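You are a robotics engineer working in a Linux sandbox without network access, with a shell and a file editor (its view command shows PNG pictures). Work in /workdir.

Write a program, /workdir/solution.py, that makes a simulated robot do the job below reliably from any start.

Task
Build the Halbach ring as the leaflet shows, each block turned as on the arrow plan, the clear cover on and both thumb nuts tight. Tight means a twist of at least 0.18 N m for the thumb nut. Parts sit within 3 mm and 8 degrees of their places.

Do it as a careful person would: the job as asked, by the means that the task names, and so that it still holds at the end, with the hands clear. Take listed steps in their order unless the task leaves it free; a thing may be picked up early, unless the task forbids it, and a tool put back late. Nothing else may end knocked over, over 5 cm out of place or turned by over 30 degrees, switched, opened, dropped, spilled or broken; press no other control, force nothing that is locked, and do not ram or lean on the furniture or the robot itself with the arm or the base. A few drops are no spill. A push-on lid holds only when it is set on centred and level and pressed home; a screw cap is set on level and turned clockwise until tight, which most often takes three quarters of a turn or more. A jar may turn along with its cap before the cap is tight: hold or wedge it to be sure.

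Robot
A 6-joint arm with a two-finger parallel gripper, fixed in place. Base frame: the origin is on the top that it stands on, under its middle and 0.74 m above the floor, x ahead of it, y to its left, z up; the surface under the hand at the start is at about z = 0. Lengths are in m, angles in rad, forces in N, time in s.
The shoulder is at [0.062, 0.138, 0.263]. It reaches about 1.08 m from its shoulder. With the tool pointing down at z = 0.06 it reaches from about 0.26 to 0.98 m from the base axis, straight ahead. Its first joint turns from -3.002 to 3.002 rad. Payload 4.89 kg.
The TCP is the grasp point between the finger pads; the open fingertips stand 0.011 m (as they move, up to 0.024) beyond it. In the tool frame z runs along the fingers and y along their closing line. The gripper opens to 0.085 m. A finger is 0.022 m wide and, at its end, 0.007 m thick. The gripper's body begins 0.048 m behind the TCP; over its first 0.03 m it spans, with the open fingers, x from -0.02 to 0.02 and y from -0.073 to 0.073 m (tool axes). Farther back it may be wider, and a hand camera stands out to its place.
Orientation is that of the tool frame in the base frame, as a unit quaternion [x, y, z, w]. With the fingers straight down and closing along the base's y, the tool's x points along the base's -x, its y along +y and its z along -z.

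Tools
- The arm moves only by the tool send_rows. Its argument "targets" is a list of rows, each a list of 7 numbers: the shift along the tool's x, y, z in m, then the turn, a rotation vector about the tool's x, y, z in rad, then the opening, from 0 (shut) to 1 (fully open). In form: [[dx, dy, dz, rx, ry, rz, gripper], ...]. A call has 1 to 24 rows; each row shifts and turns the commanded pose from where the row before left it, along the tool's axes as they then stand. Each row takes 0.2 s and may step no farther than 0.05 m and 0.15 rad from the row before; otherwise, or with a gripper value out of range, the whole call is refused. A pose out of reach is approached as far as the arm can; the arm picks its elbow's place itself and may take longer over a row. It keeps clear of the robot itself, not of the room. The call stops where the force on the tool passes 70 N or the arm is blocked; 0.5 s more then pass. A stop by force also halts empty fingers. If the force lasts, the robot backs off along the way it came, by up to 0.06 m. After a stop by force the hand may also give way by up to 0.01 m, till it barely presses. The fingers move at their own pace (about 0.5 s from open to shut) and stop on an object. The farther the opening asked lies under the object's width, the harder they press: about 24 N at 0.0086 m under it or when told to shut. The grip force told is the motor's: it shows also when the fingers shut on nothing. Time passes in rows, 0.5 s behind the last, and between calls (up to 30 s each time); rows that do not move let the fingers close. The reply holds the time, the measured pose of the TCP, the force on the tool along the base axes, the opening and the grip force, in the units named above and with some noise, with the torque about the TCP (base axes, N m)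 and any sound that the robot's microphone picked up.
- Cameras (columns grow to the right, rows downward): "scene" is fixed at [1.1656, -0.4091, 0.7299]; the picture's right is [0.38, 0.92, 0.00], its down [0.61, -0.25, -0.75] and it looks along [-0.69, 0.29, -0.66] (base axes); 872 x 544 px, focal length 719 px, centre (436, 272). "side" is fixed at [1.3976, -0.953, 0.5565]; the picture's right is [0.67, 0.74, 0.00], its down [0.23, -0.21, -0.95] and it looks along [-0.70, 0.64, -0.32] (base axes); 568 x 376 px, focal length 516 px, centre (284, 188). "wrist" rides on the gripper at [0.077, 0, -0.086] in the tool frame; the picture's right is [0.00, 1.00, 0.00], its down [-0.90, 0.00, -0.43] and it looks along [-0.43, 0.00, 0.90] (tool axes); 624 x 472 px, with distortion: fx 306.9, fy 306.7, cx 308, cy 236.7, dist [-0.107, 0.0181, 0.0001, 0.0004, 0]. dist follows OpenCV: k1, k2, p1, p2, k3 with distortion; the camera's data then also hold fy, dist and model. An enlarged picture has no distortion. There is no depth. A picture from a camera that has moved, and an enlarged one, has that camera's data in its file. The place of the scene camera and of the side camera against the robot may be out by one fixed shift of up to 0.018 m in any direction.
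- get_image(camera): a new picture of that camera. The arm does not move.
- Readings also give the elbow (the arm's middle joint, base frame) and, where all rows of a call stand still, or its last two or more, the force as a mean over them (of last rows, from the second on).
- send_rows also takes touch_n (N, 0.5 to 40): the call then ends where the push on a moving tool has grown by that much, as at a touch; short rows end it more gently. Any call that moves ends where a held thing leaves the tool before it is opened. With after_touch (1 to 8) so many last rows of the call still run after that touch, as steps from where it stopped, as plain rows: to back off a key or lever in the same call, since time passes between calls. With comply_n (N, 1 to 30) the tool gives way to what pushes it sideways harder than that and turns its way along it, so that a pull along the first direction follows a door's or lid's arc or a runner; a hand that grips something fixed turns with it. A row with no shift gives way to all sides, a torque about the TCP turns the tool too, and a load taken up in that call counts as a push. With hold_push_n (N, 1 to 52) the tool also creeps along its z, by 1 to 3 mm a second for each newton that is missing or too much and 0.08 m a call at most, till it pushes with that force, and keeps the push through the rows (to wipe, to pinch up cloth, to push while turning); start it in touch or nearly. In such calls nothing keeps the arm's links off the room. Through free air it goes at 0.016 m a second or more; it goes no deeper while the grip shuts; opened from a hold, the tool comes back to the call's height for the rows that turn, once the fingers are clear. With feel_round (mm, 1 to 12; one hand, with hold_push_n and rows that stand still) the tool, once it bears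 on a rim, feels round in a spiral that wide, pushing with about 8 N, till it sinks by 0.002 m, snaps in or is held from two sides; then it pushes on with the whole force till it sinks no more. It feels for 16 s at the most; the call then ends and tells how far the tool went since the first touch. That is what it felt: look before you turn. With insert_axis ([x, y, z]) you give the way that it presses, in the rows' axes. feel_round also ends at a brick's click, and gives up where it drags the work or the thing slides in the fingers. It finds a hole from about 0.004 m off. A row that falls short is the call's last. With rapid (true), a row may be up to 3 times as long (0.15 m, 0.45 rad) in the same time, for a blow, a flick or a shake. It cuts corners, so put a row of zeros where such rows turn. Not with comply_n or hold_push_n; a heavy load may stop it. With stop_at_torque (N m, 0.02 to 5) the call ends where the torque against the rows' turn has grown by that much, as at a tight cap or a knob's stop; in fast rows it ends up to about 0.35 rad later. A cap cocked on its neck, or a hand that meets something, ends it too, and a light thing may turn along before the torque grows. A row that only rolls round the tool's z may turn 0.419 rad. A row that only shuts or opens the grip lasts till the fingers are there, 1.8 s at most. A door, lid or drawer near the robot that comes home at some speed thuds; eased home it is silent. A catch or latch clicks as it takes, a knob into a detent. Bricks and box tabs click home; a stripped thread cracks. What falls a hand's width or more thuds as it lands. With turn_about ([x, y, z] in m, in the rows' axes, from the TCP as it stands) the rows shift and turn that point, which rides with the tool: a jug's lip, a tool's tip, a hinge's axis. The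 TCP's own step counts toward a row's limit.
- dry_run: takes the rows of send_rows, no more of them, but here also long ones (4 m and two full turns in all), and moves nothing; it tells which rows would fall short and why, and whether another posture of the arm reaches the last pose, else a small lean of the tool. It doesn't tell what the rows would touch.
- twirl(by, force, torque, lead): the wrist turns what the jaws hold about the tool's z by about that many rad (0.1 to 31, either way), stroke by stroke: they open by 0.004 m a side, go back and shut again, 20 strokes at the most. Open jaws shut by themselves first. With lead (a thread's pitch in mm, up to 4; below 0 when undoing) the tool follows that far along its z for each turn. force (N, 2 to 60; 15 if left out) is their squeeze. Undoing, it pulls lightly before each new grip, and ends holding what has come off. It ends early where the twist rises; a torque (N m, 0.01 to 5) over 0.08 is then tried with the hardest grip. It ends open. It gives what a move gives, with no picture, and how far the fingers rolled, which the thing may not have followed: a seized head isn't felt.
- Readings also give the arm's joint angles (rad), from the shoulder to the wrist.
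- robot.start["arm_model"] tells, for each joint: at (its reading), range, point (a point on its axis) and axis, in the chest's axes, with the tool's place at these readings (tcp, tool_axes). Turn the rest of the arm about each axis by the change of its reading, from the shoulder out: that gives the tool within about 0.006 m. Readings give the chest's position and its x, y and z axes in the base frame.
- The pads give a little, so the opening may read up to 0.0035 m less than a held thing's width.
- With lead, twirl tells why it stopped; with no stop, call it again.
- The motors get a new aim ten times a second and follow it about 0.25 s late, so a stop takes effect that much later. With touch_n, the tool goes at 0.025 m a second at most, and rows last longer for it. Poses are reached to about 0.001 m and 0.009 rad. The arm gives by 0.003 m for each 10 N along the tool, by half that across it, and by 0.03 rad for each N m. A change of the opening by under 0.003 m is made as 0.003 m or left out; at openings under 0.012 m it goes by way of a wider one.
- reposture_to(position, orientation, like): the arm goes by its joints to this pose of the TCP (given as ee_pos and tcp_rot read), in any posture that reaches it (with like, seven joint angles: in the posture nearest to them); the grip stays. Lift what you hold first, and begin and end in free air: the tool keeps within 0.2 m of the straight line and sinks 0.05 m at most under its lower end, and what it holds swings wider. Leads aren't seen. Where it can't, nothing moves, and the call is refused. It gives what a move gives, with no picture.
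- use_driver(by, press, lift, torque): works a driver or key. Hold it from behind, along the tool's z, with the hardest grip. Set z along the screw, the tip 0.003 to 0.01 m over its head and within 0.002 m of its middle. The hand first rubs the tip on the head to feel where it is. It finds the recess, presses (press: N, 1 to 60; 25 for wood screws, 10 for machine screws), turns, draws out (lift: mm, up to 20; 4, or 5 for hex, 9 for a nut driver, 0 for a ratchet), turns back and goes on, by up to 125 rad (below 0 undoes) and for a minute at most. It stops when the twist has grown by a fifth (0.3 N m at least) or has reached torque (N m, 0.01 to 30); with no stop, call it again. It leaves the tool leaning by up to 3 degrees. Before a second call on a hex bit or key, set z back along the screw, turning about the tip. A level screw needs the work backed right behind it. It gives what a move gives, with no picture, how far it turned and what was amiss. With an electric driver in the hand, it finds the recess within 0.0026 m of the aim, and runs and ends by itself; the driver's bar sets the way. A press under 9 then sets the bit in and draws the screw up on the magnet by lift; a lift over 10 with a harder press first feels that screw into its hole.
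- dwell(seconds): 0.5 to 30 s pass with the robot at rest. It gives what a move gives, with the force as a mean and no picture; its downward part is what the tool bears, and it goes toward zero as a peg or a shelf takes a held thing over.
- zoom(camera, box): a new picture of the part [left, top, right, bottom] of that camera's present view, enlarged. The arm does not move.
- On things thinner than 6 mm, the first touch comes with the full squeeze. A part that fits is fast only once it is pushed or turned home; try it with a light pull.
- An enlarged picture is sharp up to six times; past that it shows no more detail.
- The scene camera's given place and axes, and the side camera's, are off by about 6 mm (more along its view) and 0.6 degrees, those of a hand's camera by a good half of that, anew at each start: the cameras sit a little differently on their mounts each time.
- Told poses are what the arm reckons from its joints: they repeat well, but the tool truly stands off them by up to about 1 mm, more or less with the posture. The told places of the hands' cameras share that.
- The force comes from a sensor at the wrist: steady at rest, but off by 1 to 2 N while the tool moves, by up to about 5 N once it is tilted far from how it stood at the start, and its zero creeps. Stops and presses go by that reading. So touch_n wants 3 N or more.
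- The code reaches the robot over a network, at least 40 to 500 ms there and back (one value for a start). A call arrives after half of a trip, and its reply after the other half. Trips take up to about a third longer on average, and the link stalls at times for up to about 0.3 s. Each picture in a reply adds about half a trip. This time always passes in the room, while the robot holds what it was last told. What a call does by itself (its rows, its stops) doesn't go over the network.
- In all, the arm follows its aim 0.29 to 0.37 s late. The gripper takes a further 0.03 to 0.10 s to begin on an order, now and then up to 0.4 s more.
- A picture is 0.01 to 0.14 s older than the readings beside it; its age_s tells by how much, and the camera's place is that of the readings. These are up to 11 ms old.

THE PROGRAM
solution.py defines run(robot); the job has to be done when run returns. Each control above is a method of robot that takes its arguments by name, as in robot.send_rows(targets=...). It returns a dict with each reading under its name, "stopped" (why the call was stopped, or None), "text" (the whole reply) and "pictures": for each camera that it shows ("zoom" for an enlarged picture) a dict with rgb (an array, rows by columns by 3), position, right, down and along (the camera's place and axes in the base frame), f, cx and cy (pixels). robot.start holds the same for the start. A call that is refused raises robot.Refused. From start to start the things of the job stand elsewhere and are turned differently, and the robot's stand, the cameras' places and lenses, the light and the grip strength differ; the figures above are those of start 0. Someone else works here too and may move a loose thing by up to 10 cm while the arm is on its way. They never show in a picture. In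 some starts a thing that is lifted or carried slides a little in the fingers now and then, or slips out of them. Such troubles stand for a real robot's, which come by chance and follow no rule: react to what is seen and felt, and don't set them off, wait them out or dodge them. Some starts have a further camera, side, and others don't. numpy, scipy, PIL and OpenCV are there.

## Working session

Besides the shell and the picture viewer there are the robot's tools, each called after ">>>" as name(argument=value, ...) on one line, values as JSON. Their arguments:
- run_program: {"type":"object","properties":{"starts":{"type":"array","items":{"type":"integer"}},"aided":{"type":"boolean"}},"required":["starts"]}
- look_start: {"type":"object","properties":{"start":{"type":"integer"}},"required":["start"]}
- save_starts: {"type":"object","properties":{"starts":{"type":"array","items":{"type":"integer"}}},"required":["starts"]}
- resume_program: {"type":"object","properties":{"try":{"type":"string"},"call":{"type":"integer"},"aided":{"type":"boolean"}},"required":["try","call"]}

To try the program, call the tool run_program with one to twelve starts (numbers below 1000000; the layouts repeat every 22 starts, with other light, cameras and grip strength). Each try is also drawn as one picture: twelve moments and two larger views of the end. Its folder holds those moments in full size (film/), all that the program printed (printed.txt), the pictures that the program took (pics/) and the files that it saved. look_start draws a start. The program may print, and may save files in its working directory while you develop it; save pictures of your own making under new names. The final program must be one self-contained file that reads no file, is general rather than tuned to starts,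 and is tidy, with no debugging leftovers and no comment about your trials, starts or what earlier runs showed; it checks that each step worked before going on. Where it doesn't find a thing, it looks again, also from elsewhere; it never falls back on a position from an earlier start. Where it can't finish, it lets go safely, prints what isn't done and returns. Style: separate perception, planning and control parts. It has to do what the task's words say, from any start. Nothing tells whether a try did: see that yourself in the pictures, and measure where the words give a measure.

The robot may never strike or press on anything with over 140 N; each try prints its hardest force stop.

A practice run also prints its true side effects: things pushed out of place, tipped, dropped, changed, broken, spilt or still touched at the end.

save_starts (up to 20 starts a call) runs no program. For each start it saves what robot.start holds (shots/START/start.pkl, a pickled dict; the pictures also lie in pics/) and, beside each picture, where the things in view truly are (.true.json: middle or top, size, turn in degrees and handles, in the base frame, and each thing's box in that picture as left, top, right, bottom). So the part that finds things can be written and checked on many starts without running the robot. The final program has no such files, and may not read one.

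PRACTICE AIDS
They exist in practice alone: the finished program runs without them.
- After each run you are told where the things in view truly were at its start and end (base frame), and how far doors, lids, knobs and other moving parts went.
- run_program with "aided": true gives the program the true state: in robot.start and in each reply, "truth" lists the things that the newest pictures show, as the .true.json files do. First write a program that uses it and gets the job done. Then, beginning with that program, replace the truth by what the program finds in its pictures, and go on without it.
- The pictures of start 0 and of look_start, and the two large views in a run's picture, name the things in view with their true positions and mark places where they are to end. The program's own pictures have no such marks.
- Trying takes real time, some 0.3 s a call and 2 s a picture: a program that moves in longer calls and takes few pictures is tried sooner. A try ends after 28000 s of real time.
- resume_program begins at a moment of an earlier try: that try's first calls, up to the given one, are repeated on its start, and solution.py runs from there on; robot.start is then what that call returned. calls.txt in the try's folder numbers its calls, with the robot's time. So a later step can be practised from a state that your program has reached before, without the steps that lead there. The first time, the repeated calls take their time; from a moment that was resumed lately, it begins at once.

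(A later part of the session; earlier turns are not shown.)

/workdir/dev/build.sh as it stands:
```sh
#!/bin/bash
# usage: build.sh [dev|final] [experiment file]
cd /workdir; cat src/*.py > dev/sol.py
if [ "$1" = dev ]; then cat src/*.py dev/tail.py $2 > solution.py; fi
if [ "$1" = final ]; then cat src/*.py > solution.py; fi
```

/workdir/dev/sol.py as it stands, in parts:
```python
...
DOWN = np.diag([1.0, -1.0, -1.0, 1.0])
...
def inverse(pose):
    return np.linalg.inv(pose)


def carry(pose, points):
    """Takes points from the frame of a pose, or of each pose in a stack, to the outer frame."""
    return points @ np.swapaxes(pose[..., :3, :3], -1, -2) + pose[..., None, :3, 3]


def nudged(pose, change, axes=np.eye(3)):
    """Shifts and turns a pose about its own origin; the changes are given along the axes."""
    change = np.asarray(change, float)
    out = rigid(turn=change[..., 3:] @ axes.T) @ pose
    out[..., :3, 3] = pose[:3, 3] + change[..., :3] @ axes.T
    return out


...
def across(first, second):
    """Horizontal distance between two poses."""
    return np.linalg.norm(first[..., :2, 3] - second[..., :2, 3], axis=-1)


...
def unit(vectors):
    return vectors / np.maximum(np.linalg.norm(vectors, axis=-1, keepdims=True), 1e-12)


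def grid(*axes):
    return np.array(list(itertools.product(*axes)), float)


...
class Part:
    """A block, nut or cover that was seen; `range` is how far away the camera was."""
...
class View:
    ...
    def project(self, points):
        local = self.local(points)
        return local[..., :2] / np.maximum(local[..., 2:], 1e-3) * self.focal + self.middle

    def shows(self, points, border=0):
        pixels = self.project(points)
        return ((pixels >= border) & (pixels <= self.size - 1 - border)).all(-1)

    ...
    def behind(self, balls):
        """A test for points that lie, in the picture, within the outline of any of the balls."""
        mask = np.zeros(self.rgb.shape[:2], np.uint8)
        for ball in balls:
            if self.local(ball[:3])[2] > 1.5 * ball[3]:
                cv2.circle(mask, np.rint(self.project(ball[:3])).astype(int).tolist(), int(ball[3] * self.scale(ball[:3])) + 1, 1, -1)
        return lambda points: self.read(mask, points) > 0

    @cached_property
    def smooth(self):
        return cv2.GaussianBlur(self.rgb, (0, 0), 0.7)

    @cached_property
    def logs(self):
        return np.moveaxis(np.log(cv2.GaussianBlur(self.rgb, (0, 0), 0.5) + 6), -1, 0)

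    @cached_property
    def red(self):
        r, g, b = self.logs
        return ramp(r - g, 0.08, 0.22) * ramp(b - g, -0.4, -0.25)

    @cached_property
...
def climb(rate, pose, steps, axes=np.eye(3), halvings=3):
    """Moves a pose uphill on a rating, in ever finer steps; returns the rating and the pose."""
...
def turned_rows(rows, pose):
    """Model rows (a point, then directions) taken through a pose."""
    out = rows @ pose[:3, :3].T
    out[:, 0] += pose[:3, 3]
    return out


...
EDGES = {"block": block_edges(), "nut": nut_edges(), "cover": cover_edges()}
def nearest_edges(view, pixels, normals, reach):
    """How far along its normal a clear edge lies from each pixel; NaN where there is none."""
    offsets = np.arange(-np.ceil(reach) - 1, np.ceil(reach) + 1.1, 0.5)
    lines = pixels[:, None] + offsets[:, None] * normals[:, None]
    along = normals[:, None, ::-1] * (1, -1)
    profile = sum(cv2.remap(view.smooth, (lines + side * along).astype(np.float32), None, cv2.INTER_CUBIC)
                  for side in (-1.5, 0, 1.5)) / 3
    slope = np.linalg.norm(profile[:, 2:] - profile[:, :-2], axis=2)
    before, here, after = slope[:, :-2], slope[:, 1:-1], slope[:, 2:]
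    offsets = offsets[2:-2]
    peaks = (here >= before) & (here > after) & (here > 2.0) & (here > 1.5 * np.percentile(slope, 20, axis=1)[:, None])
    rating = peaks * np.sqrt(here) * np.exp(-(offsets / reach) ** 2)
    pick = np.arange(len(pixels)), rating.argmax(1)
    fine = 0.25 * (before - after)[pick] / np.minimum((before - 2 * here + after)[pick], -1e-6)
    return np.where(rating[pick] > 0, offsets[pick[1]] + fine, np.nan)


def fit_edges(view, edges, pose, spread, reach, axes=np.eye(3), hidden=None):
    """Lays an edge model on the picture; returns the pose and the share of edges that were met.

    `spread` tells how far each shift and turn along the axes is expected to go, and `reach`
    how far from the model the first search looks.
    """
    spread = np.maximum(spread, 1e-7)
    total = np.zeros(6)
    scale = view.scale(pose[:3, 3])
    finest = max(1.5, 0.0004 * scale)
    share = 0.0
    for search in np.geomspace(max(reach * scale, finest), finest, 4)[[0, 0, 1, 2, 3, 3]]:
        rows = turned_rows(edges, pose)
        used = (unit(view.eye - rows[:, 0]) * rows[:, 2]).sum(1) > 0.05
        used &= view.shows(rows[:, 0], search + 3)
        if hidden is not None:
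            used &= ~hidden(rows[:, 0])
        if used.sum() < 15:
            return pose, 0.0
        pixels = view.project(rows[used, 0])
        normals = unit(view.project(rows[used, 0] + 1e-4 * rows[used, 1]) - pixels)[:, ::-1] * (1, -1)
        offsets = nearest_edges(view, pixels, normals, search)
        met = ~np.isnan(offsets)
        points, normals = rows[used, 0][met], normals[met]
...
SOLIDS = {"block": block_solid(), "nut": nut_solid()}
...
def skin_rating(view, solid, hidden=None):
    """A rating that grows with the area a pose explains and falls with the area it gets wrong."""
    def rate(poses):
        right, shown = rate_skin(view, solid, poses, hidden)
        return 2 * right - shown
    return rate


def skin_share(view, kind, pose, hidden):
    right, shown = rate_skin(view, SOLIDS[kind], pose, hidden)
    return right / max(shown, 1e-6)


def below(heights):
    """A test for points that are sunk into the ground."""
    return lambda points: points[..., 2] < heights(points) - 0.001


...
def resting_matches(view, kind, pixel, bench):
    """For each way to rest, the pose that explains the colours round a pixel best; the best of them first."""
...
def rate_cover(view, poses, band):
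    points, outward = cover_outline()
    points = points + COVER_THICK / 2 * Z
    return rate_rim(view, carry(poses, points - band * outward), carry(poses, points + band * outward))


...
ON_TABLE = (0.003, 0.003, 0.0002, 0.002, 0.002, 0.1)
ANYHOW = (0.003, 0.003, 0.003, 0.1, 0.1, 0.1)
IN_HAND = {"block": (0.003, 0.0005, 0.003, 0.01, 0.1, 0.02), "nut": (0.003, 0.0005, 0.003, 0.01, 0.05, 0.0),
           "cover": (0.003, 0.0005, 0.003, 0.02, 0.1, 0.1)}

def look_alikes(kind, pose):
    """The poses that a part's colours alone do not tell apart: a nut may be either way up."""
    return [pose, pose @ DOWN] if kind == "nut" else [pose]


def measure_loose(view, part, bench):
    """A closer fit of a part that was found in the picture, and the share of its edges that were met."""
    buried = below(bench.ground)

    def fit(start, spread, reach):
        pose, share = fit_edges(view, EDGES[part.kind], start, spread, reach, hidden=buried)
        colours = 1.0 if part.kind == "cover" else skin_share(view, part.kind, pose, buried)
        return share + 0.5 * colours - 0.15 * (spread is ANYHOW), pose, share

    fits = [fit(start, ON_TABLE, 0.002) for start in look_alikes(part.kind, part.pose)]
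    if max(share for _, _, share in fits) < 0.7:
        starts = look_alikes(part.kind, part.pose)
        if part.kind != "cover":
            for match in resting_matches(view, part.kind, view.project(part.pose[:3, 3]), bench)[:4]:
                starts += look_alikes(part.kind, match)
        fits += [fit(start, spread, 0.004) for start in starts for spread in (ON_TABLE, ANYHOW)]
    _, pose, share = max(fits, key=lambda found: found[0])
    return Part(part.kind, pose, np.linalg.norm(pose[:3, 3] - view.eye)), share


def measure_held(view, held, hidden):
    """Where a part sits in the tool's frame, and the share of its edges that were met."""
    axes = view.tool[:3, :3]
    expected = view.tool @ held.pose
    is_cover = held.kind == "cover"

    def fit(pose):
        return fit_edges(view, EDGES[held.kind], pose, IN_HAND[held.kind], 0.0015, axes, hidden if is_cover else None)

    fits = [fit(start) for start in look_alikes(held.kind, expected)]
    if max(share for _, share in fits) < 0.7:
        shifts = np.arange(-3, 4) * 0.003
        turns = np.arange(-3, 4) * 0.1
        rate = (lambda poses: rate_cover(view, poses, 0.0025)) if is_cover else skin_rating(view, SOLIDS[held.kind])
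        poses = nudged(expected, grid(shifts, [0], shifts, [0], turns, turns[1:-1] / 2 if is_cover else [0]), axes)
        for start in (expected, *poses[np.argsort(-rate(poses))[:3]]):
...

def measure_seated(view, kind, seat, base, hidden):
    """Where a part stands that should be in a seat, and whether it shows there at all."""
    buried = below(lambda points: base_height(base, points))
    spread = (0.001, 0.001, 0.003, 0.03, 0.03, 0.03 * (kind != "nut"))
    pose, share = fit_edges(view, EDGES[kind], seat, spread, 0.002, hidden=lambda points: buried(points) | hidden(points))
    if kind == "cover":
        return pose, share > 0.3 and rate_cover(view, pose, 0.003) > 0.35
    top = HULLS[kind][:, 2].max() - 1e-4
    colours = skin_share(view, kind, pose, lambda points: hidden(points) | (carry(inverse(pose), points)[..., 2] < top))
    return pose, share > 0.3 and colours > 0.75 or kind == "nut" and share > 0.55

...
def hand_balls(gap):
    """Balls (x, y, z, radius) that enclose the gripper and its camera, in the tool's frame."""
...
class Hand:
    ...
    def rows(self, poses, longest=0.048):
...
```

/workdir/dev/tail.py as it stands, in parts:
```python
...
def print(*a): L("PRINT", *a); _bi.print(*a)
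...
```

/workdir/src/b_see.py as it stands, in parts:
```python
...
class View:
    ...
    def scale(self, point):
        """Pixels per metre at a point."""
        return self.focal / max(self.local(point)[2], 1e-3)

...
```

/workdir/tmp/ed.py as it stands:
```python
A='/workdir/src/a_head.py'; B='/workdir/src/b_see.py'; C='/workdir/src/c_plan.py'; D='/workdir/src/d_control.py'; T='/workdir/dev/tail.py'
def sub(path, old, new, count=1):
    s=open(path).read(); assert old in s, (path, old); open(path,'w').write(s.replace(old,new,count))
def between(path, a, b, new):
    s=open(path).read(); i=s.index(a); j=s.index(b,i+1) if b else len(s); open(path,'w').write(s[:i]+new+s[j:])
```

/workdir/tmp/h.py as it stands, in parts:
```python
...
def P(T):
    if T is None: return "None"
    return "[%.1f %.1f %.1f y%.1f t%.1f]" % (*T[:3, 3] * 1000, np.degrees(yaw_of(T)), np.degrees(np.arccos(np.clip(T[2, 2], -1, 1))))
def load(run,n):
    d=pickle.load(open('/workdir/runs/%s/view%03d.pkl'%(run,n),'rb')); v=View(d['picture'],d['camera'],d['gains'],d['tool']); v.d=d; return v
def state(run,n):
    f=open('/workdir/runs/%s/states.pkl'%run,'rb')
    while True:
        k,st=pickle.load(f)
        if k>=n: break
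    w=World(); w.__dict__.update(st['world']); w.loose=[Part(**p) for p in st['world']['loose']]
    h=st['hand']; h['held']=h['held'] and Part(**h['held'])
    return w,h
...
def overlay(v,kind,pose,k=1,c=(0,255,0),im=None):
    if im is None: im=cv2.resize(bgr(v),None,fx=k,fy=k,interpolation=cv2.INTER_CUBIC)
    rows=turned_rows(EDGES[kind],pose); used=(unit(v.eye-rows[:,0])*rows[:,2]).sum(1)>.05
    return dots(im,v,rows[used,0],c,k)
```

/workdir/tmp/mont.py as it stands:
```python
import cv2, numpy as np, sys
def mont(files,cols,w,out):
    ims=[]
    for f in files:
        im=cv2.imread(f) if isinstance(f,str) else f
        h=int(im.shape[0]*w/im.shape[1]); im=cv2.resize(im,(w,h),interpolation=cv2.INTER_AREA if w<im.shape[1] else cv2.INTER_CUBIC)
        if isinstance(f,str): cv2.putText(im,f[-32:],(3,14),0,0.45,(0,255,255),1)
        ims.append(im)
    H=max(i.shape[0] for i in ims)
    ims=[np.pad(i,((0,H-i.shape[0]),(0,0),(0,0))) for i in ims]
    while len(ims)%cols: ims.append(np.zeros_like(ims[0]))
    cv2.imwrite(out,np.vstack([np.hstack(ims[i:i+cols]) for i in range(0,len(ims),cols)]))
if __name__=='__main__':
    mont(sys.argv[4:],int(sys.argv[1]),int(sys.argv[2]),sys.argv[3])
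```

View /workdir/tmp/o.png

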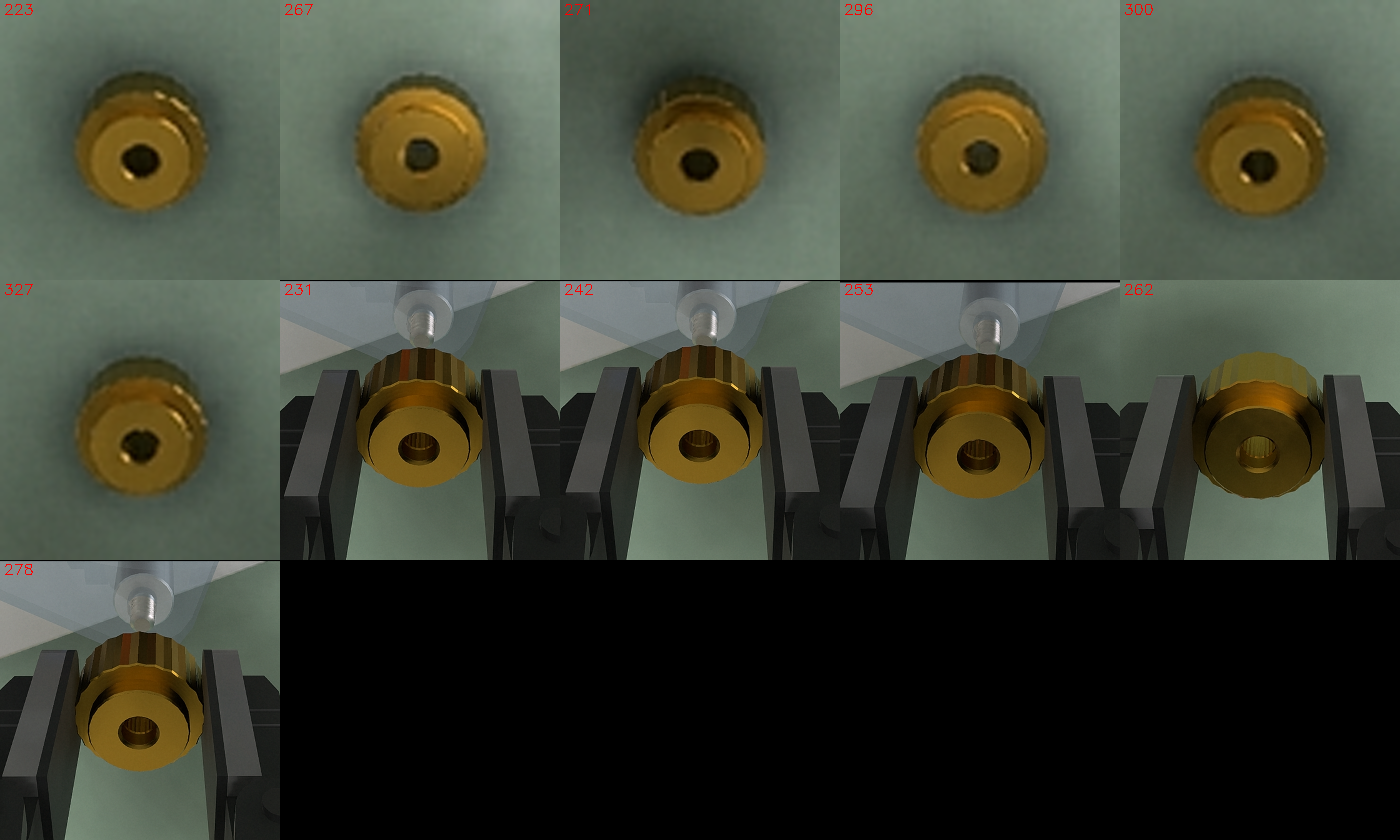

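```bash
cd /workdir/tmp && cat > e3.py <<'E'
from ed import *
sub(B,'''def fit_edges(view, edges''','''def facing(view, rows):
    return (unit(view.eye - rows[:, 0]) * rows[:, 2]).sum(1) > 0.05


def fit_edges(view, edges''')
sub(B,'''        used = (unit(view.eye - rows[:, 0]) * rows[:, 2]).sum(1) > 0.05
        used &= view.shows(rows[:, 0], search + 3)
''','''        used = facing(view, rows) & view.shows(rows[:, 0], search + 3)
''')
between(B,'def look_alikes','def measure_seated','''def look_alikes(kind, pose):
    """The poses that a part's colours alone do not tell apart: a nut may be either way up."""
    return [pose, pose @ DOWN] if kind == "nut" else [pose]


def support(view, kind, pose, share):
    """The edges that a fit has met, less those that it has missed, as a share of all the part's edges."""
    return (2 * share - 1) * facing(view, turned_rows(EDGES[kind], pose)).mean()


def measure_loose(view, part, bench):
    """A closer fit of a part that was found in the picture, and the share of its edges that were met."""
    buried = below(bench.ground)

    def fit(start, spread, reach):
        pose, share = fit_edges(view, EDGES[part.kind], start, spread, reach, hidden=buried)
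        colours = 1.0 if part.kind == "cover" else skin_share(view, part.kind, pose, buried)
        return support(view, part.kind, pose, share) + 0.5 * colours - 0.15 * (spread is ANYHOW), pose, share

    starts = look_alikes(part.kind, part.pose)
    fits = [fit(start, ON_TABLE, reach) for start in starts for reach in (0.002, 0.004)]
    if max(share for _, _, share in fits) < 0.7:
        if part.kind != "cover":
            for match in resting_matches(view, part.kind, view.project(part.pose[:3, 3]), bench)[:4]:
                starts += look_alikes(part.kind, match)
        fits += [fit(start, spread, 0.004) for start in starts for spread in (ON_TABLE, ANYHOW)]
    _, pose, share = max(fits, key=lambda found: found[0])
    return Part(part.kind, pose, np.linalg.norm(pose[:3, 3] - view.eye)), share


def measure_held(view, held, hidden):
    """Where a part sits in the tool's frame, and the share of its edges that were met."""
    axes = view.tool[:3, :3]
    expected = view.tool @ held.pose
    is_cover = held.kind == "cover"

    def fit(pose, reach=0.0015):
        return fit_edges(view, EDGES[held.kind], pose, IN_HAND[held.kind], reach, axes, hidden if is_cover else None)

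    fits = [fit(start, reach) for start in look_alikes(held.kind, expected) for reach in (0.0015, 0.003)]
    if max(share for _, share in fits) < 0.7:
        shifts = np.arange(-3, 4) * 0.003
        turns = np.arange(-3, 4) * 0.1
        rate = (lambda poses: rate_cover(view, poses, 0.0025)) if is_cover else skin_rating(view, SOLIDS[held.kind])
        poses = nudged(expected, grid(shifts, [0], shifts, [0], turns, turns[1:-1] / 2 if is_cover else [0]), axes)
        for start in (expected, *poses[np.argsort(-rate(poses))[:3]]):
            match = climb(rate, start, (0.002, 0, 0.002, 0, 0.05, 0.02 * is_cover), axes)[1]
            fits += [fit(pose) for pose in look_alikes(held.kind, match)]
    pose, share = max(fits, key=lambda found: support(view, held.kind, *found))
    return inverse(view.tool) @ pose, share


''')
E
python3 e3.py; ../dev/build.sh; cat > t4.py <<'E'
from h import *
import sol,os,re
for run in sys.argv[1:]:
  for f in sorted(glob.glob('/workdir/runs/%s/view*.pkl'%run)):
    n=int(re.findall(r'view(\d+)',f)[0]); v=load(run,n)
    if len(v.d['done'])<9: continue
    w,h=state(run,n)
    out=[]
    _f=sol.fit_edges
    def fe(view,e,*a,**k):
        r=_f(view,e,*a,**k); out.append((r[0][2,2]>0,r[1],support(view,'nut',*r))); return r
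    sol.fit_edges=fe
    if v.d['held'] and v.focal>500:
        p,s=measure_held(v,Part(*v.d['held']),None); p=v.tool@p; tag='held'
    elif not v.d['held'] and v.tool[2,3]<.13:
        ps=[q for q in w.loose if q.kind=='nut' and across(q.pose,v.tool)<.03]
        if not ps: sol.fit_edges=_f; continue
        q,s=measure_loose(v,ps[0],w); p=q.pose; tag='loose'
    else: sol.fit_edges=_f; continue
    sol.fit_edges=_f
    print(run,n,tag,'f%.0f'%v.focal,P(p),'up %.2f %.2f'%max((o[1:] for o in out if o[0]),default=(0,0)),'down %.2f %.2f'%max((o[1:] for o in out if not o[0]),default=(0,0)))
E
python3 t4.py 019_start2 018_start4 019_start8 019_start13 019_start17
```

```text
019_start2 213 loose f261 [114.0 -658.6 8.0 y-0.0 t0.0] up 0.94 0.29 down 0.41 -0.11
019_start2 223 loose f261 [87.1 -599.3 8.0 y-0.0 t180.0] up 0.83 0.21 down 0.86 0.44
019_start2 231 held f1029 [279.6 -409.8 89.0 y22.6 t178.5] up 0.72 0.15 down 0.83 0.36
019_start2 242 held f1021 [280.2 -410.0 86.5 y22.7 t177.9] up 0.76 0.17 down 0.82 0.35
019_start2 253 held f1072 [279.9 -411.4 93.2 y22.9 t179.5] up 0.78 0.19 down 0.97 0.52
019_start2 262 held f1046 [279.9 -311.3 72.9 y74.8 t179.2] up 0.82 0.21 down 0.94 0.51
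019_start2 267 loose f261 [280.1 -311.8 8.0 y-0.0 t180.0] up 0.91 0.26 down 0.92 0.51
019_start2 271 loose f261 [280.2 -311.6 8.0 y0.0 t180.0] up 0.80 0.20 down 0.75 0.31
019_start2 278 held f1029 [280.8 -408.8 88.1 y-112.5 t179.4] up 0.80 0.20 down 0.98 0.53
019_start2 289 held f1087 [281.1 -411.4 93.4 y-112.3 t179.0] up 0.84 0.22 down 0.97 0.52
019_start2 291 held f1098 [280.6 -310.6 71.4 y-105.0 t176.9] up 0.86 0.24 down 0.96 0.51
019_start2 296 loose f261 [280.4 -312.1 8.0 y0.0 t180.0] up 0.89 0.25 down 0.81 0.38
019_start2 300 loose f261 [280.4 -312.1 8.0 y0.0 t180.0] up 0.85 0.23 down 0.77 0.33
019_start2 306 held f1029 [280.6 -408.8 88.4 y0.1 t179.5] up 0.79 0.19 down 0.97 0.51
019_start2 318 held f1087 [281.0 -411.4 92.7 y0.3 t178.2] up 0.74 0.16 down 0.97 0.52
019_start2 320 held f1087 [280.6 -311.2 72.3 y0.2 t176.3] up 0.81 0.21 down 0.96 0.51
019_start2 327 loose f261 [275.2 -319.3 8.1 y-0.0 t180.0] up 0.84 0.23 down 0.85 0.44
019_start2 333 held f1029 [280.3 -409.3 89.0 y0.3 t179.3] up 0.68 0.12 down 0.97 0.51
019_start2 344 held f1078 [280.5 -411.3 90.3 y0.4 t178.8] up 0.73 0.16 down 0.79 0.33
019_start2 355 held f1106 [280.5 -411.7 93.6 y0.2 t179.0] up 0.84 0.23 down 0.94 0.51
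019_start2 357 held f1124 [280.6 -310.2 73.8 y-0.1 t173.1] up 0.80 0.20 down 0.93 0.49
019_start2 362 loose f261 [278.1 -316.5 8.0 y0.0 t180.0] up 0.74 0.16 down 0.83 0.41
019_start2 366 loose f261 [277.9 -316.6 8.1 y-0.0 t180.0] up 0.86 0.24 down 0.82 0.40
019_start2 372 held f1029 [281.0 -408.2 89.3 y0.1 t178.9] up 0.73 0.16 down 0.97 0.51
018_start4 159 loose f261 [336.4 186.7 8.0 y0.0 t0.0] up 0.96 0.30 down 0.37 -0.16
018_start4 165 held f988 [443.5 63.0 93.8 y151.2 t178.5] up 0.76 0.17 down 0.68 0.20
018_start4 219 held f990 [410.8 -35.5 72.4 y45.1 t179.8] up 0.95 0.20 down 0.70 0.20
018_start4 276 loose f261 [410.3 -35.2 8.0 y-0.0 t0.0] up 0.96 0.30 down 0.42 -0.09
018_start4 282 held f988 [591.4 180.1 88.4 y83.4 t0.7] up 0.97 0.31 down 0.69 0.21
019_start8 177 held f1110 [271.2 -280.1 68.4 y15.0 t0.9] up 0.92 0.18 down 0.41 -0.09
019_start8 184 loose f261 [270.3 -278.3 8.0 y-0.0 t0.0] up 0.73 0.15 down 0.37 -0.16
019_start8 190 held f1112 [444.0 -162.1 90.3 y149.3 t0.5] up 0.89 0.26 down 0.51 0.01
019_start8 202 held f1110 [439.7 -159.1 89.1 y149.6 t1.0] up 0.84 0.23 down 0.48 -0.02
019_start8 214 held f1094 [433.1 -157.4 88.0 y149.7 t0.9] up 0.97 0.31 down 0.47 -0.04
019_start8 221 held f1141 [332.6 -207.1 67.2 y135.1 t0.7] up 0.87 0.25 down 0.45 -0.06
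019_start8 226 loose f261 [333.0 -207.0 8.0 y0.0 t0.0] up 0.76 0.16 down 0.38 -0.15
019_start8 230 loose f261 [332.4 -207.2 8.1 y-0.0 t0.0] up 0.75 0.16 down 0.42 -0.09
019_start8 240 held f1112 [428.5 -156.3 89.6 y14.1 t1.1] up 0.93 0.29 down 0.50 0.00
019_start8 293 held f1070 [253.3 -282.7 68.8 y29.8 t0.4] up 0.80 0.13 down 0.38 -0.12
019_start8 300 loose f261 [254.3 -283.6 8.0 y-0.0 t0.0] up 0.79 0.19 down 0.45 -0.06
019_start8 306 held f1018 [613.7 -182.3 91.2 y59.1 t0.4] up 0.91 0.28 down 0.49 -0.01
019_start13 198 loose f261 [507.4 -413.6 8.1 y-0.0 t0.0] up 0.80 0.20 down 0.39 -0.14
019_start13 204 held f931 [508.9 -194.7 89.3 y75.6 t0.3] up 0.96 0.31 down 0.41 -0.10
019_start13 251 loose f261 [679.7 -134.7 8.1 y-0.0 t0.0] up 0.92 0.28 down 0.40 -0.13
019_start13 257 held f1024 [347.3 -290.8 90.1 y30.6 t0.6] up 0.94 0.29 down 0.45 -0.06
019_start17 168 loose f261 [238.5 -407.3 8.0 y-0.0 t0.0] up 0.91 0.27 down 0.45 -0.06
019_start17 174 held f1120 [392.8 -300.6 89.5 y50.5 t1.1] up 0.84 0.23 down 0.52 0.02
019_start17 229 held f1062 [192.3 -325.8 67.6 y30.2 t0.7] up 0.97 0.20 down 0.54 0.04
019_start17 236 loose f261 [192.1 -326.4 8.0 y-0.0 t0.0] up 0.92 0.28 down 0.45 -0.06
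019_start17 242 held f1004 [579.8 -281.4 89.3 y50.4 t0.6] up 0.90 0.27 down 0.50 0.00
```

```bash
cd /workdir/tmp && cat > t3.py <<'E'
from h import *
ims=[]
for run,n in [('018_start4',k) for k in (165,219,282)]+[('019_start2',231)]:
    v=load(run,n); p=v.tool@v.d['held'][1]
    for st in look_alikes('nut',p):
        q,s=max((fit_edges(v,EDGES['nut'],st,IN_HAND['nut'],r,v.tool[:3,:3]) for r in (.0015,.003)),key=lambda f:f[1])
        im=overlay(v,'nut',q); c=v.project(p[:3,3]); r=int(.02*v.scale(p[:3,3]))
        im=np.pad(im,((300,300),(300,300),(0,0))); x,y=np.rint(c).astype(int)+300
        im=cv2.resize(im[y-r:y+r,x-r:x+r],(340,340),interpolation=cv2.INTER_CUBIC); cv2.putText(im,'%d %.2f'%(n,s),(3,14),0,.5,(0,0,255),1); ims.append(im)
mont(ims,4,340,'o.png')
E
python3 t3.py
```

```text
(no output)
```

View /workdir/tmp/o.png

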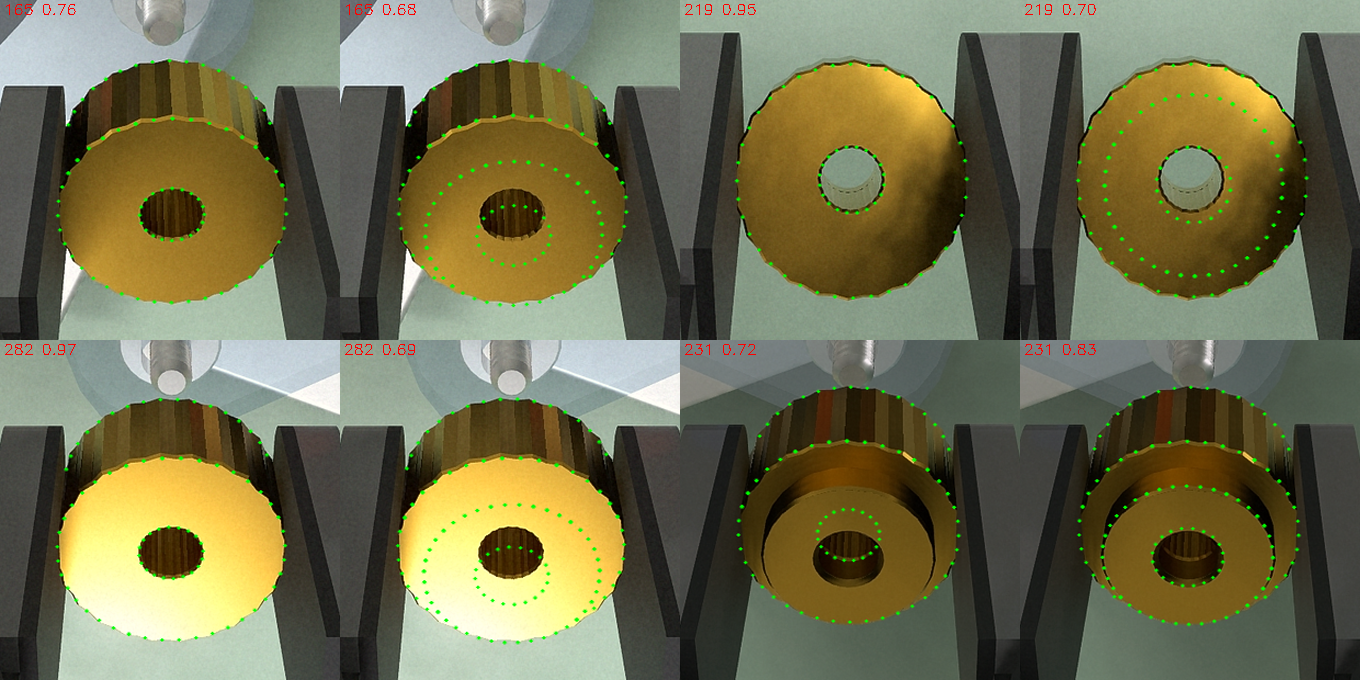

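```bash
cd /workdir/tmp && cat > t5.py <<'E'
from h import *
import sol,re
def grain(v):
    s=v.smooth[::3]; return np.median(np.linalg.norm(s[:,1:]-s[:,:-1],axis=2)[:,::3])
for run in sorted(glob.glob('/workdir/runs/01[89]_*')):
    run=run.split('/')[-1]; g={0:[],1:[]}
    for f in sorted(glob.glob('/workdir/runs/%s/view*.pkl'%run))[::3]:
        v=load(run,int(re.findall(r'view(\d+)',f)[0])); g[int(v.focal>500)].append(grain(v))
    print(run,np.percentile(g[0],[10,50,90]),np.percentile(g[1] or [0],[10,50,90]))
E
python3 t5.py
```

```text
018_start2 [0.87  0.959 1.   ] [0.756 0.774 0.802]
018_start3 [1.584 1.684 1.736] [1.48  1.507 1.563]
018_start4 [1.76  1.869 1.946] [1.581 1.638 1.727]
018_start5 [0.863 0.92  0.947] [0.685 0.752 0.826]
018_start6 [0.803 0.893 0.948] [0.707 0.78  0.798]
018_start7 [1.433 1.528 1.604] [1.366 1.41  1.471]
018_start8 [0.837 0.908 0.922] [0.687 0.698 0.712]
018_start9 [1.175 1.221 1.298] [1.025 1.059 1.094]
019_start10 [0.745 0.875 0.928] [0.649 0.69  0.731]
019_start11 [0.824 0.871 0.923] [0.707 0.76  0.812]
019_start13 [0.673 0.724 0.863] [0.575 0.632 0.689]
019_start14 [0.626 0.662 0.77 ] [0.506 0.539 0.629]
019_start15 [0.646 0.746 0.845] [0.547 0.613 0.69 ]
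019_start16 [0.591 0.666 0.746] [0.503 0.549 0.589]
019_start17 [1.059 1.12  1.158] [0.915 0.973 1.008]
019_start18 [0.714 0.796 0.831] [0.574 0.616 0.68 ]
019_start19 [0.952 1.08  1.163] [0.822 0.907 0.986]
019_start2 [0.89  0.955 1.047] [0.74  0.794 0.837]
019_start5 [0.826 0.883 0.953] [0.697 0.761 0.871]
019_start8 [0.758 0.836 0.921] [0.656 0.72  0.773]
```

```bash
cd /workdir/tmp && cat > e4.py <<'E'
from ed import *
sub(B,'''    @cached_property
    def logs(self):''','''    @cached_property
    def grain(self):
        return np.median(np.linalg.norm(np.diff(self.smooth[::3], axis=1)[:, ::3], axis=2))

    @cached_property
    def logs(self):''')
sub(B,'''    peaks = (here >= before) & (here > after) & (here > 2.0) & (here > 1.5 * np.percentile(slope, 20, axis=1)[:, None])
''','''    least = np.maximum(1.5 * np.percentile(slope, 20, axis=1, keepdims=True), max(2.0, 2.3 * view.grain))
    peaks = (here >= before) & (here > after) & (here > least)
''')
E
python3 e4.py; ../dev/build.sh; cat > t6.py <<'E'
from h import *
import sol,re
for run in sys.argv[1:]:
  for f in sorted(glob.glob('/workdir/runs/%s/view*.pkl'%run)):
    n=int(re.findall(r'view(\d+)',f)[0]); v=load(run,n)
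    if len(v.d['done'])!=8: continue
    w,h=state(run,n); res=[]
    balls=hand_balls(v.d['gap']); hid=v.behind(np.c_[carry(v.tool,balls[:,:3]),balls[:,3]])
    for g in (0,None):
        if g is None: del v.__dict__['grain']
        else: v.__dict__['grain']=0
        if v.d['held']: p,s=measure_held(v,Part(*v.d['held']),hid); res.append('held %s %.2f'%(P(v.tool@p),s))
        elif v.tool[2,3]<.14:
            ps=[q for q in w.loose if q.kind=='cover' and across(q.pose,v.tool)<.03]
            if ps: q,s=measure_loose(v,ps[0],w); res.append('loose %s %.2f'%(P(q.pose),s))
    if res: print(run,n,*res)
E
python3 t6.py 018_start3 018_start4 018_start7 018_start9 019_start17; python3 t4.py 018_start4 018_start3 018_start7
```

```text
018_start3 157 loose [337.8 -77.7 0.2 y134.4 t0.1] 0.91 loose [337.8 -77.8 0.2 y134.4 t0.1] 0.89
018_start3 164 held [426.3 225.2 75.2 y117.0 t0.5] 0.89 held [426.3 225.2 75.2 y117.0 t0.5] 0.88
018_start4 143 loose [348.2 -92.1 0.3 y136.9 t0.1] 0.91 loose [348.2 -92.1 0.3 y136.9 t0.1] 0.91
018_start4 150 held [516.5 122.0 74.9 y-141.6 t0.2] 0.88 held [516.5 122.0 74.9 y-141.6 t0.2] 0.86
018_start7 144 loose [269.9 -255.4 0.3 y90.2 t0.1] 0.90 loose [269.9 -255.3 0.3 y90.2 t0.1] 0.90
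018_start7 149 held [487.9 -212.9 75.8 y-174.1 t0.2] 0.90 held [488.0 -212.9 75.8 y-174.1 t0.1] 0.84
018_start9 153 loose [343.8 -85.8 0.4 y136.6 t0.1] 0.85 loose [343.8 -85.8 0.4 y136.6 t0.1] 0.84
018_start9 160 held [495.8 84.8 76.1 y-135.7 t0.1] 0.83 held [495.8 84.8 76.1 y-135.7 t0.1] 0.83
019_start17 153 loose [236.8 -253.1 0.2 y96.4 t0.1] 0.89 loose [236.8 -253.1 0.2 y96.4 t0.1] 0.88
019_start17 159 held [486.0 -290.3 76.1 y-174.4 t0.6] 0.85 held [486.0 -290.3 76.1 y-174.4 t0.6] 0.85
018_start4 159 loose f261 [336.4 186.7 8.0 y0.0 t0.0] up 0.96 0.30 down 0.33 -0.21
018_start4 165 held f988 [443.7 63.0 90.2 y151.2 t0.2] up 0.76 0.17 down 0.42 -0.09
018_start4 219 held f990 [410.7 -35.6 69.1 y45.0 t0.3] up 0.95 0.20 down 0.51 0.01
018_start4 276 loose f261 [410.3 -35.2 8.0 y-0.0 t0.0] up 0.96 0.30 down 0.39 -0.14
018_start4 282 held f988 [591.4 180.1 88.4 y83.4 t0.7] up 0.97 0.31 down 0.48 -0.02
018_start3 178 held f940 [412.0 10.7 68.4 y0.5 t1.1] up 0.80 0.26 down 0.33 -0.17
018_start3 185 loose f261 [416.0 11.9 8.0 y0.0 t0.0] up 0.89 0.26 down 0.34 -0.19
018_start3 192 held f930 [385.3 308.6 90.3 y-40.8 t1.6] up 0.80 0.20 down 0.46 -0.04
018_start3 244 loose f261 [290.5 -212.4 8.0 y0.0 t0.0] up 0.88 0.25 down 0.36 -0.17
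018_start3 251 held f999 [472.5 139.4 89.6 y-153.5 t0.8] up 0.91 0.28 down 0.49 -0.01
018_start7 163 held f1075 [208.6 -305.9 69.4 y14.9 t1.2] up 0.95 0.19 down 0.41 -0.09
018_start7 170 loose f261 [208.2 -306.3 8.0 y-0.0 t0.0] up 0.96 0.30 down 0.39 -0.14
018_start7 176 held f1001 [580.1 -203.5 90.9 y118.4 t1.0] up 0.87 0.25 down 0.50 0.00
018_start7 230 loose f261 [102.2 -302.5 8.0 y-0.0 t0.0] up 1.00 0.21 down 0.49 -0.01
018_start7 235 held f1047 [226.9 -303.2 68.3 y15.1 t1.6] up 0.92 0.26 down 0.46 -0.05
018_start7 240 loose f261 [226.4 -303.8 8.0 y0.0 t0.0] up 1.00 0.21 down 0.29 -0.21
018_start7 242 loose f261 [226.5 -303.9 7.9 y-0.0 t0.0] up 0.87 0.24 down 0.41 -0.11
018_start7 248 held f1085 [393.7 -223.4 90.4 y95.9 t0.3] up 0.90 0.27 down 0.43 -0.07
```

```bash
cd /workdir && dev/build.sh dev
```

```text
(no output)
```

>>> run_program(starts=[2,10,8,4], aided=true)

```text
start 2: the program ran to its end; ended at 705 s after 511 calls; force stops 0; side effects: none; picture: runs/020_start2/film.png
truly, at the start (base frame, m): ring base middle [0.27, -0.504, 0.029], turned -90.0 degrees; arrow block middle [-0.001, -0.368, 0.016], turned -86.0 degrees; arrow block middle [0.18, -0.126, 0.016], turned 51.0 degrees; arrow block middle [0.232, -0.263, 0.016], turned 136.0 degrees; arrow block middle [0.346, -0.311, 0.016], turned -17.0 degrees; arrow block middle [0.076, -0.468, 0.016], turned 164.0 degrees; arrow block middle [0.366, -0.247, 0.016], turned 61.0 degrees; arrow block middle [0.081, -0.29, 0.016], turned 76.0 degrees; arrow block middle [0.233, -0.191, 0.016], turned 170.0 degrees; clear cover middle [0.209, -0.779, 0.014], turned 3.0 degrees; thumb nut middle [0.114, -0.658, 0.008], turned 124.0 degrees; thumb nut middle [0.084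, -0.516, 0.008], turned -86.0 degrees; arrow plan middle [0.504, -0.232, 0.133], turned -90.0 degrees
truly, at the end (base frame, m): ring base middle [0.27, -0.504, 0.029], turned -90.0 degrees; arrow block middle [0.224, -0.504, 0.03], turned -91.0 degrees; arrow block middle [0.279, -0.448, 0.03], turned 90.0 degrees; arrow block middle [0.28, -0.56, 0.03], turned 90.0 degrees; arrow block middle [0.319, -0.465, 0.03], turned 0.0 degrees; arrow block middle [0.24, -0.465, 0.03], turned 180.0 degrees; arrow block middle [0.24, -0.544, 0.03], turned 0.0 degrees; arrow block middle [0.335, -0.505, 0.03], turned -90.0 degrees; arrow block middle [0.319, -0.543, 0.03], turned 180.0 degrees; clear cover middle [0.279, -0.504, 0.06], turned 90.0 degrees; thumb nut middle [0.28, -0.598, 0.059], turned 123.0 degrees; thumb nut middle [0.28, -0.41, 0.059], turned -64.0 degrees; leaflet middle [0.502, -0.69, 0.133], turned -92.0 degrees
Setback: the block slipped out of the fingers.
Setback: the block slipped out of the fingers.
Setback: the block slipped out of the fingers.
The ring is built and both nuts are tight.
JUDGE blocks ok 8/8 worst [1.4 1. ] cover [1.0] nuts [(0.0, 0.059), (0.0, 0.059)]

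start 10: the program ran to its end; ended at 908 s after 807 calls; force stops 0; side effects: none; picture: runs/020_start10/film.png
truly, at the start (base frame, m): ring base middle [0.473, -0.248, 0.029], turned -180.0 degrees; arrow block middle [0.486, -0.029, 0.016], turned -145.0 degrees; arrow block middle [0.868, -0.313, 0.016], turned -47.0 degrees; arrow block middle [0.706, -0.048, 0.016], turned 8.0 degrees; arrow block middle [0.642, -0.099, 0.016], turned 158.0 degrees; arrow block middle [0.82, -0.1, 0.016], turned -7.0 degrees; arrow block middle [0.641, -0.301, 0.016], turned 154.0 degrees; arrow block middle [0.702, -0.378, 0.016], turned -129.0 degrees; arrow block middle [0.861, -0.174, 0.016], turned -19.0 degrees; clear cover middle [0.242, -0.212, 0.014], turned -93.0 degrees; thumb nut middle [0.365, -0.045, 0.008], turned 136.0 degrees; thumb nut middle [0.11, -0.332, 0.008], turned 97.0 degrees
truly, at the end (base frame, m): ring base middle [0.473, -0.247, 0.029], turned -180.0 degrees; arrow block middle [0.473, -0.313, 0.03], turned -180.0 degrees; arrow block middle [0.433, -0.298, 0.03], turned 91.0 degrees; arrow block middle [0.417, -0.258, 0.03], turned 0.0 degrees; arrow block middle [0.513, -0.217, 0.03], turned 90.0 degrees; arrow block middle [0.529, -0.257, 0.03], turned 0.0 degrees; arrow block middle [0.472, -0.201, 0.03], turned 180.0 degrees; arrow block middle [0.512, -0.297, 0.03], turned -90.0 degrees; arrow block middle [0.433, -0.218, 0.03], turned -89.0 degrees; clear cover middle [0.473, -0.257, 0.06], turned 0.0 degrees; thumb nut middle [0.379, -0.258, 0.059], turned 96.0 degrees; thumb nut middle [0.567, -0.257, 0.059], turned 149.0 degrees; arrow plan middle [0.688, -0.51, 0.133], turned -179.0 degrees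; leaflet middle [0.279, -0.514, 0.133], turned 179.0 degrees
Setback: the nut is not seen in its seat.
Setback: the nut is not seen in its seat.
Setback: the nut is not seen in its seat.
Setback: the nut is not seen in its seat.
Setback: the nut is not seen in its seat.
Setback: the nut is not seen in its seat.
Setback: the nut is not seen in its seat.
Setback: the nut is not seen in its seat.
Setback: the nut is not seen in its seat.
Setback: the nut is not seen in its seat.
Setback: the nut is not seen in its seat.
Setback: the nut is not seen in its seat.
Setback: the nut is not seen in its seat.
Giving up: the nut is not seen in its seat.
Not done: 1 nut(s) still to be fitted.
JUDGE blocks ok 8/8 worst [1.5 1. ] cover [0.0] nuts [(1.0, 0.059), (0.0, 0.059)]

start 8: the program ran to its end; ended at 596 s after 408 calls; force stops 0; side effects: none; picture: runs/020_start8/film.png
truly, at the start (base frame, m): ring base middle [0.538, -0.163, 0.029], turned 172.0 degrees; arrow block middle [0.78, 0.048, 0.016], turned -100.0 degrees; arrow block middle [0.527, 0.025, 0.016], turned -70.0 degrees; arrow block middle [0.652, 0.091, 0.016], turned 62.0 degrees; arrow block middle [0.394, -0.312, 0.016], turned -131.0 degrees; arrow block middle [0.541, -0.323, 0.016], turned -68.0 degrees; arrow block middle [0.861, -0.11, 0.016], turned 81.0 degrees; arrow block middle [0.699, -0.164, 0.016], turned 69.0 degrees; arrow block middle [0.754, -0.122, 0.016], turned 56.0 degrees; clear cover middle [0.288, -0.152, 0.014], turned -69.0 degrees; thumb nut middle [0.145, -0.23, 0.008], turned -143.0 degrees; thumb nut middle [0.078, -0.283, 0.008], turned 134.0 degrees; arrow plan middle [0.811, -0.44, 0.133], turned -177.0 degrees; leaflet middle [0.321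, -0.471, 0.133], turned -179.0 degrees
truly, at the end (base frame, m): ring base middle [0.538, -0.163, 0.029], turned 172.0 degrees; arrow block middle [0.481, -0.165, 0.03], turned -8.0 degrees; arrow block middle [0.528, -0.228, 0.03], turned 172.0 degrees; arrow block middle [0.592, -0.18, 0.03], turned -8.0 degrees; arrow block middle [0.569, -0.217, 0.03], turned -98.0 degrees; arrow block middle [0.503, -0.127, 0.03], turned -99.0 degrees; arrow block middle [0.545, -0.117, 0.03], turned 172.0 degrees; arrow block middle [0.582, -0.139, 0.03], turned 81.0 degrees; arrow block middle [0.491, -0.206, 0.03], turned 81.0 degrees; clear cover middle [0.537, -0.173, 0.06], turned -8.0 degrees; thumb nut middle [0.443, -0.159, 0.059], turned -2.0 degrees; thumb nut middle [0.629, -0.186, 0.059], turned -162.0 degrees; arrow plan middle [0.811, -0.44, 0.133], turned -177.0 degrees; leaflet middle [0.321, -0.471, 0.133], turned -179.0 degrees
The ring is built and both nuts are tight.
JUDGE blocks ok 8/8 worst [1.5 1. ] cover [0.4] nuts [(1.0, 0.059), (0.7, 0.059)]

start 4: the program ran to its end; ended at 949 s after 799 calls; force stops 0; side effects: none; picture: runs/020_start4/film.png
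truly, at the start (base frame, m): ring base middle [0.511, 0.13, 0.029], turned -141.0 degrees; arrow block middle [0.692, 0.32, 0.016], turned -151.0 degrees; arrow block middle [0.628, 0.336, 0.016], turned 166.0 degrees; arrow block middle [0.459, 0.316, 0.016], turned 93.0 degrees; arrow block middle [0.679, 0.26, 0.016], turned -171.0 degrees; arrow block middle [0.473, 0.395, 0.016], turned -127.0 degrees; arrow block middle [0.758, 0.368, 0.016], turned 163.0 degrees; arrow block middle [0.403, 0.013, 0.016], turned -177.0 degrees; arrow block middle [0.718, 0.409, 0.016], turned 103.0 degrees; clear cover middle [0.349, -0.093, 0.014], turned -43.0 degrees; thumb nut middle [0.211, -0.135, 0.008], turned -92.0 degrees; thumb nut middle [0.337, 0.187, 0.008], turned 31.0 degrees
truly, at the end (base frame, m): ring base middle [0.51, 0.13, 0.029], turned -141.0 degrees; arrow block middle [0.461, 0.127, 0.03], turned -51.0 degrees; arrow block middle [0.511, 0.067, 0.03], turned 129.0 degrees; arrow block middle [0.522, 0.178, 0.03], turned 129.0 degrees; arrow block middle [0.481, 0.166, 0.03], turned -141.0 degrees; arrow block middle [0.572, 0.117, 0.03], turned -51.0 degrees; arrow block middle [0.473, 0.088, 0.03], turned 39.0 degrees; arrow block middle [0.552, 0.079, 0.03], turned -141.0 degrees; arrow block middle [0.56, 0.158, 0.03], turned 39.0 degrees; clear cover middle [0.516, 0.122, 0.06], turned 39.0 degrees; thumb nut middle [0.589, 0.182, 0.059], turned -13.0 degrees; thumb nut middle [0.444, 0.063, 0.059], turned 161.0 degrees; arrow plan middle [0.872, 0.119, 0.133], turned -155.0 degrees
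Setback: the nut is not seen in its seat.
Setback: the nut is not seen in its seat.
Setback: the nut is not seen in its seat.
Setback: the nut is not seen in its seat.
Setback: the nut is not seen in its seat.
Setback: the nut is not seen in its seat.
Setback: the nut is not seen in its seat.
Setback: the nut is not seen in its seat.
Setback: the nut is not seen in its seat.
Setback: the nut is not seen in its seat.
Setback: the nut is not seen in its seat.
Setback: the nut is not seen in its seat.
Setback: the nut is not seen in its seat.
Giving up: the nut is not seen in its seat.
Not done: 1 nut(s) still to be fitted.
JUDGE blocks ok 8/8 worst [1.2 0. ] cover [0.4] nuts [(0.7, 0.059), (0.8, 0.059)]
```

```bash
cd /workdir && grep -n "measure_seated nut\|PRINT" runs/020_start10/log.txt | head -14 | cut -c1-200; grep "measure_seated nut\|PRINT" runs/020_start4/log.txt | head -12| cut -c1-200;  grep -h "measure_seated nut" runs/020_start[28]/log.txt | cut -c1-200
```

```text
571:370   497   39 PRINT Setback: the nut is not seen in its seat.
623:406   534   40 PRINT Setback: the nut is not seen in its seat.
675:442   567   41 PRINT Setback: the nut is not seen in its seat.
727:478   603   42 PRINT Setback: the nut is not seen in its seat.
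779:514   637   43 PRINT Setback: the nut is not seen in its seat.
831:550   670   43 PRINT Setback: the nut is not seen in its seat.
883:586   704   44 PRINT Setback: the nut is not seen in its seat.
935:622   738   45 PRINT Setback: the nut is not seen in its seat.
987:658   771   46 PRINT Setback: the nut is not seen in its seat.
1039:694   804   47 PRINT Setback: the nut is not seen in its seat.
1091:730   838   48 PRINT Setback: the nut is not seen in its seat.
1143:766   872   48 PRINT Setback: the nut is not seen in its seat.
1195:802   905   49 PRINT Setback: the nut is not seen in its seat.
1196:802   905   49 PRINT Giving up: the nut is not seen in its seat.
362   512   28 PRINT Setback: the nut is not seen in its seat.
398   550   29 PRINT Setback: the nut is not seen in its seat.
434   586   30 PRINT Setback: the nut is not seen in its seat.
470   623   31 PRINT Setback: the nut is not seen in its seat.
506   658   32 PRINT Setback: the nut is not seen in its seat.
542   694   32 PRINT Setback: the nut is not seen in its seat.
578   730   33 PRINT Setback: the nut is not seen in its seat.
614   767   34 PRINT Setback: the nut is not seen in its seat.
650   803   35 PRINT Setback: the nut is not seen in its seat.
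686   839   36 PRINT Setback: the nut is not seen in its seat.
722   875   37 PRINT Setback: the nut is not seen in its seat.
758   911   37 PRINT Setback: the nut is not seen in its seat.
```

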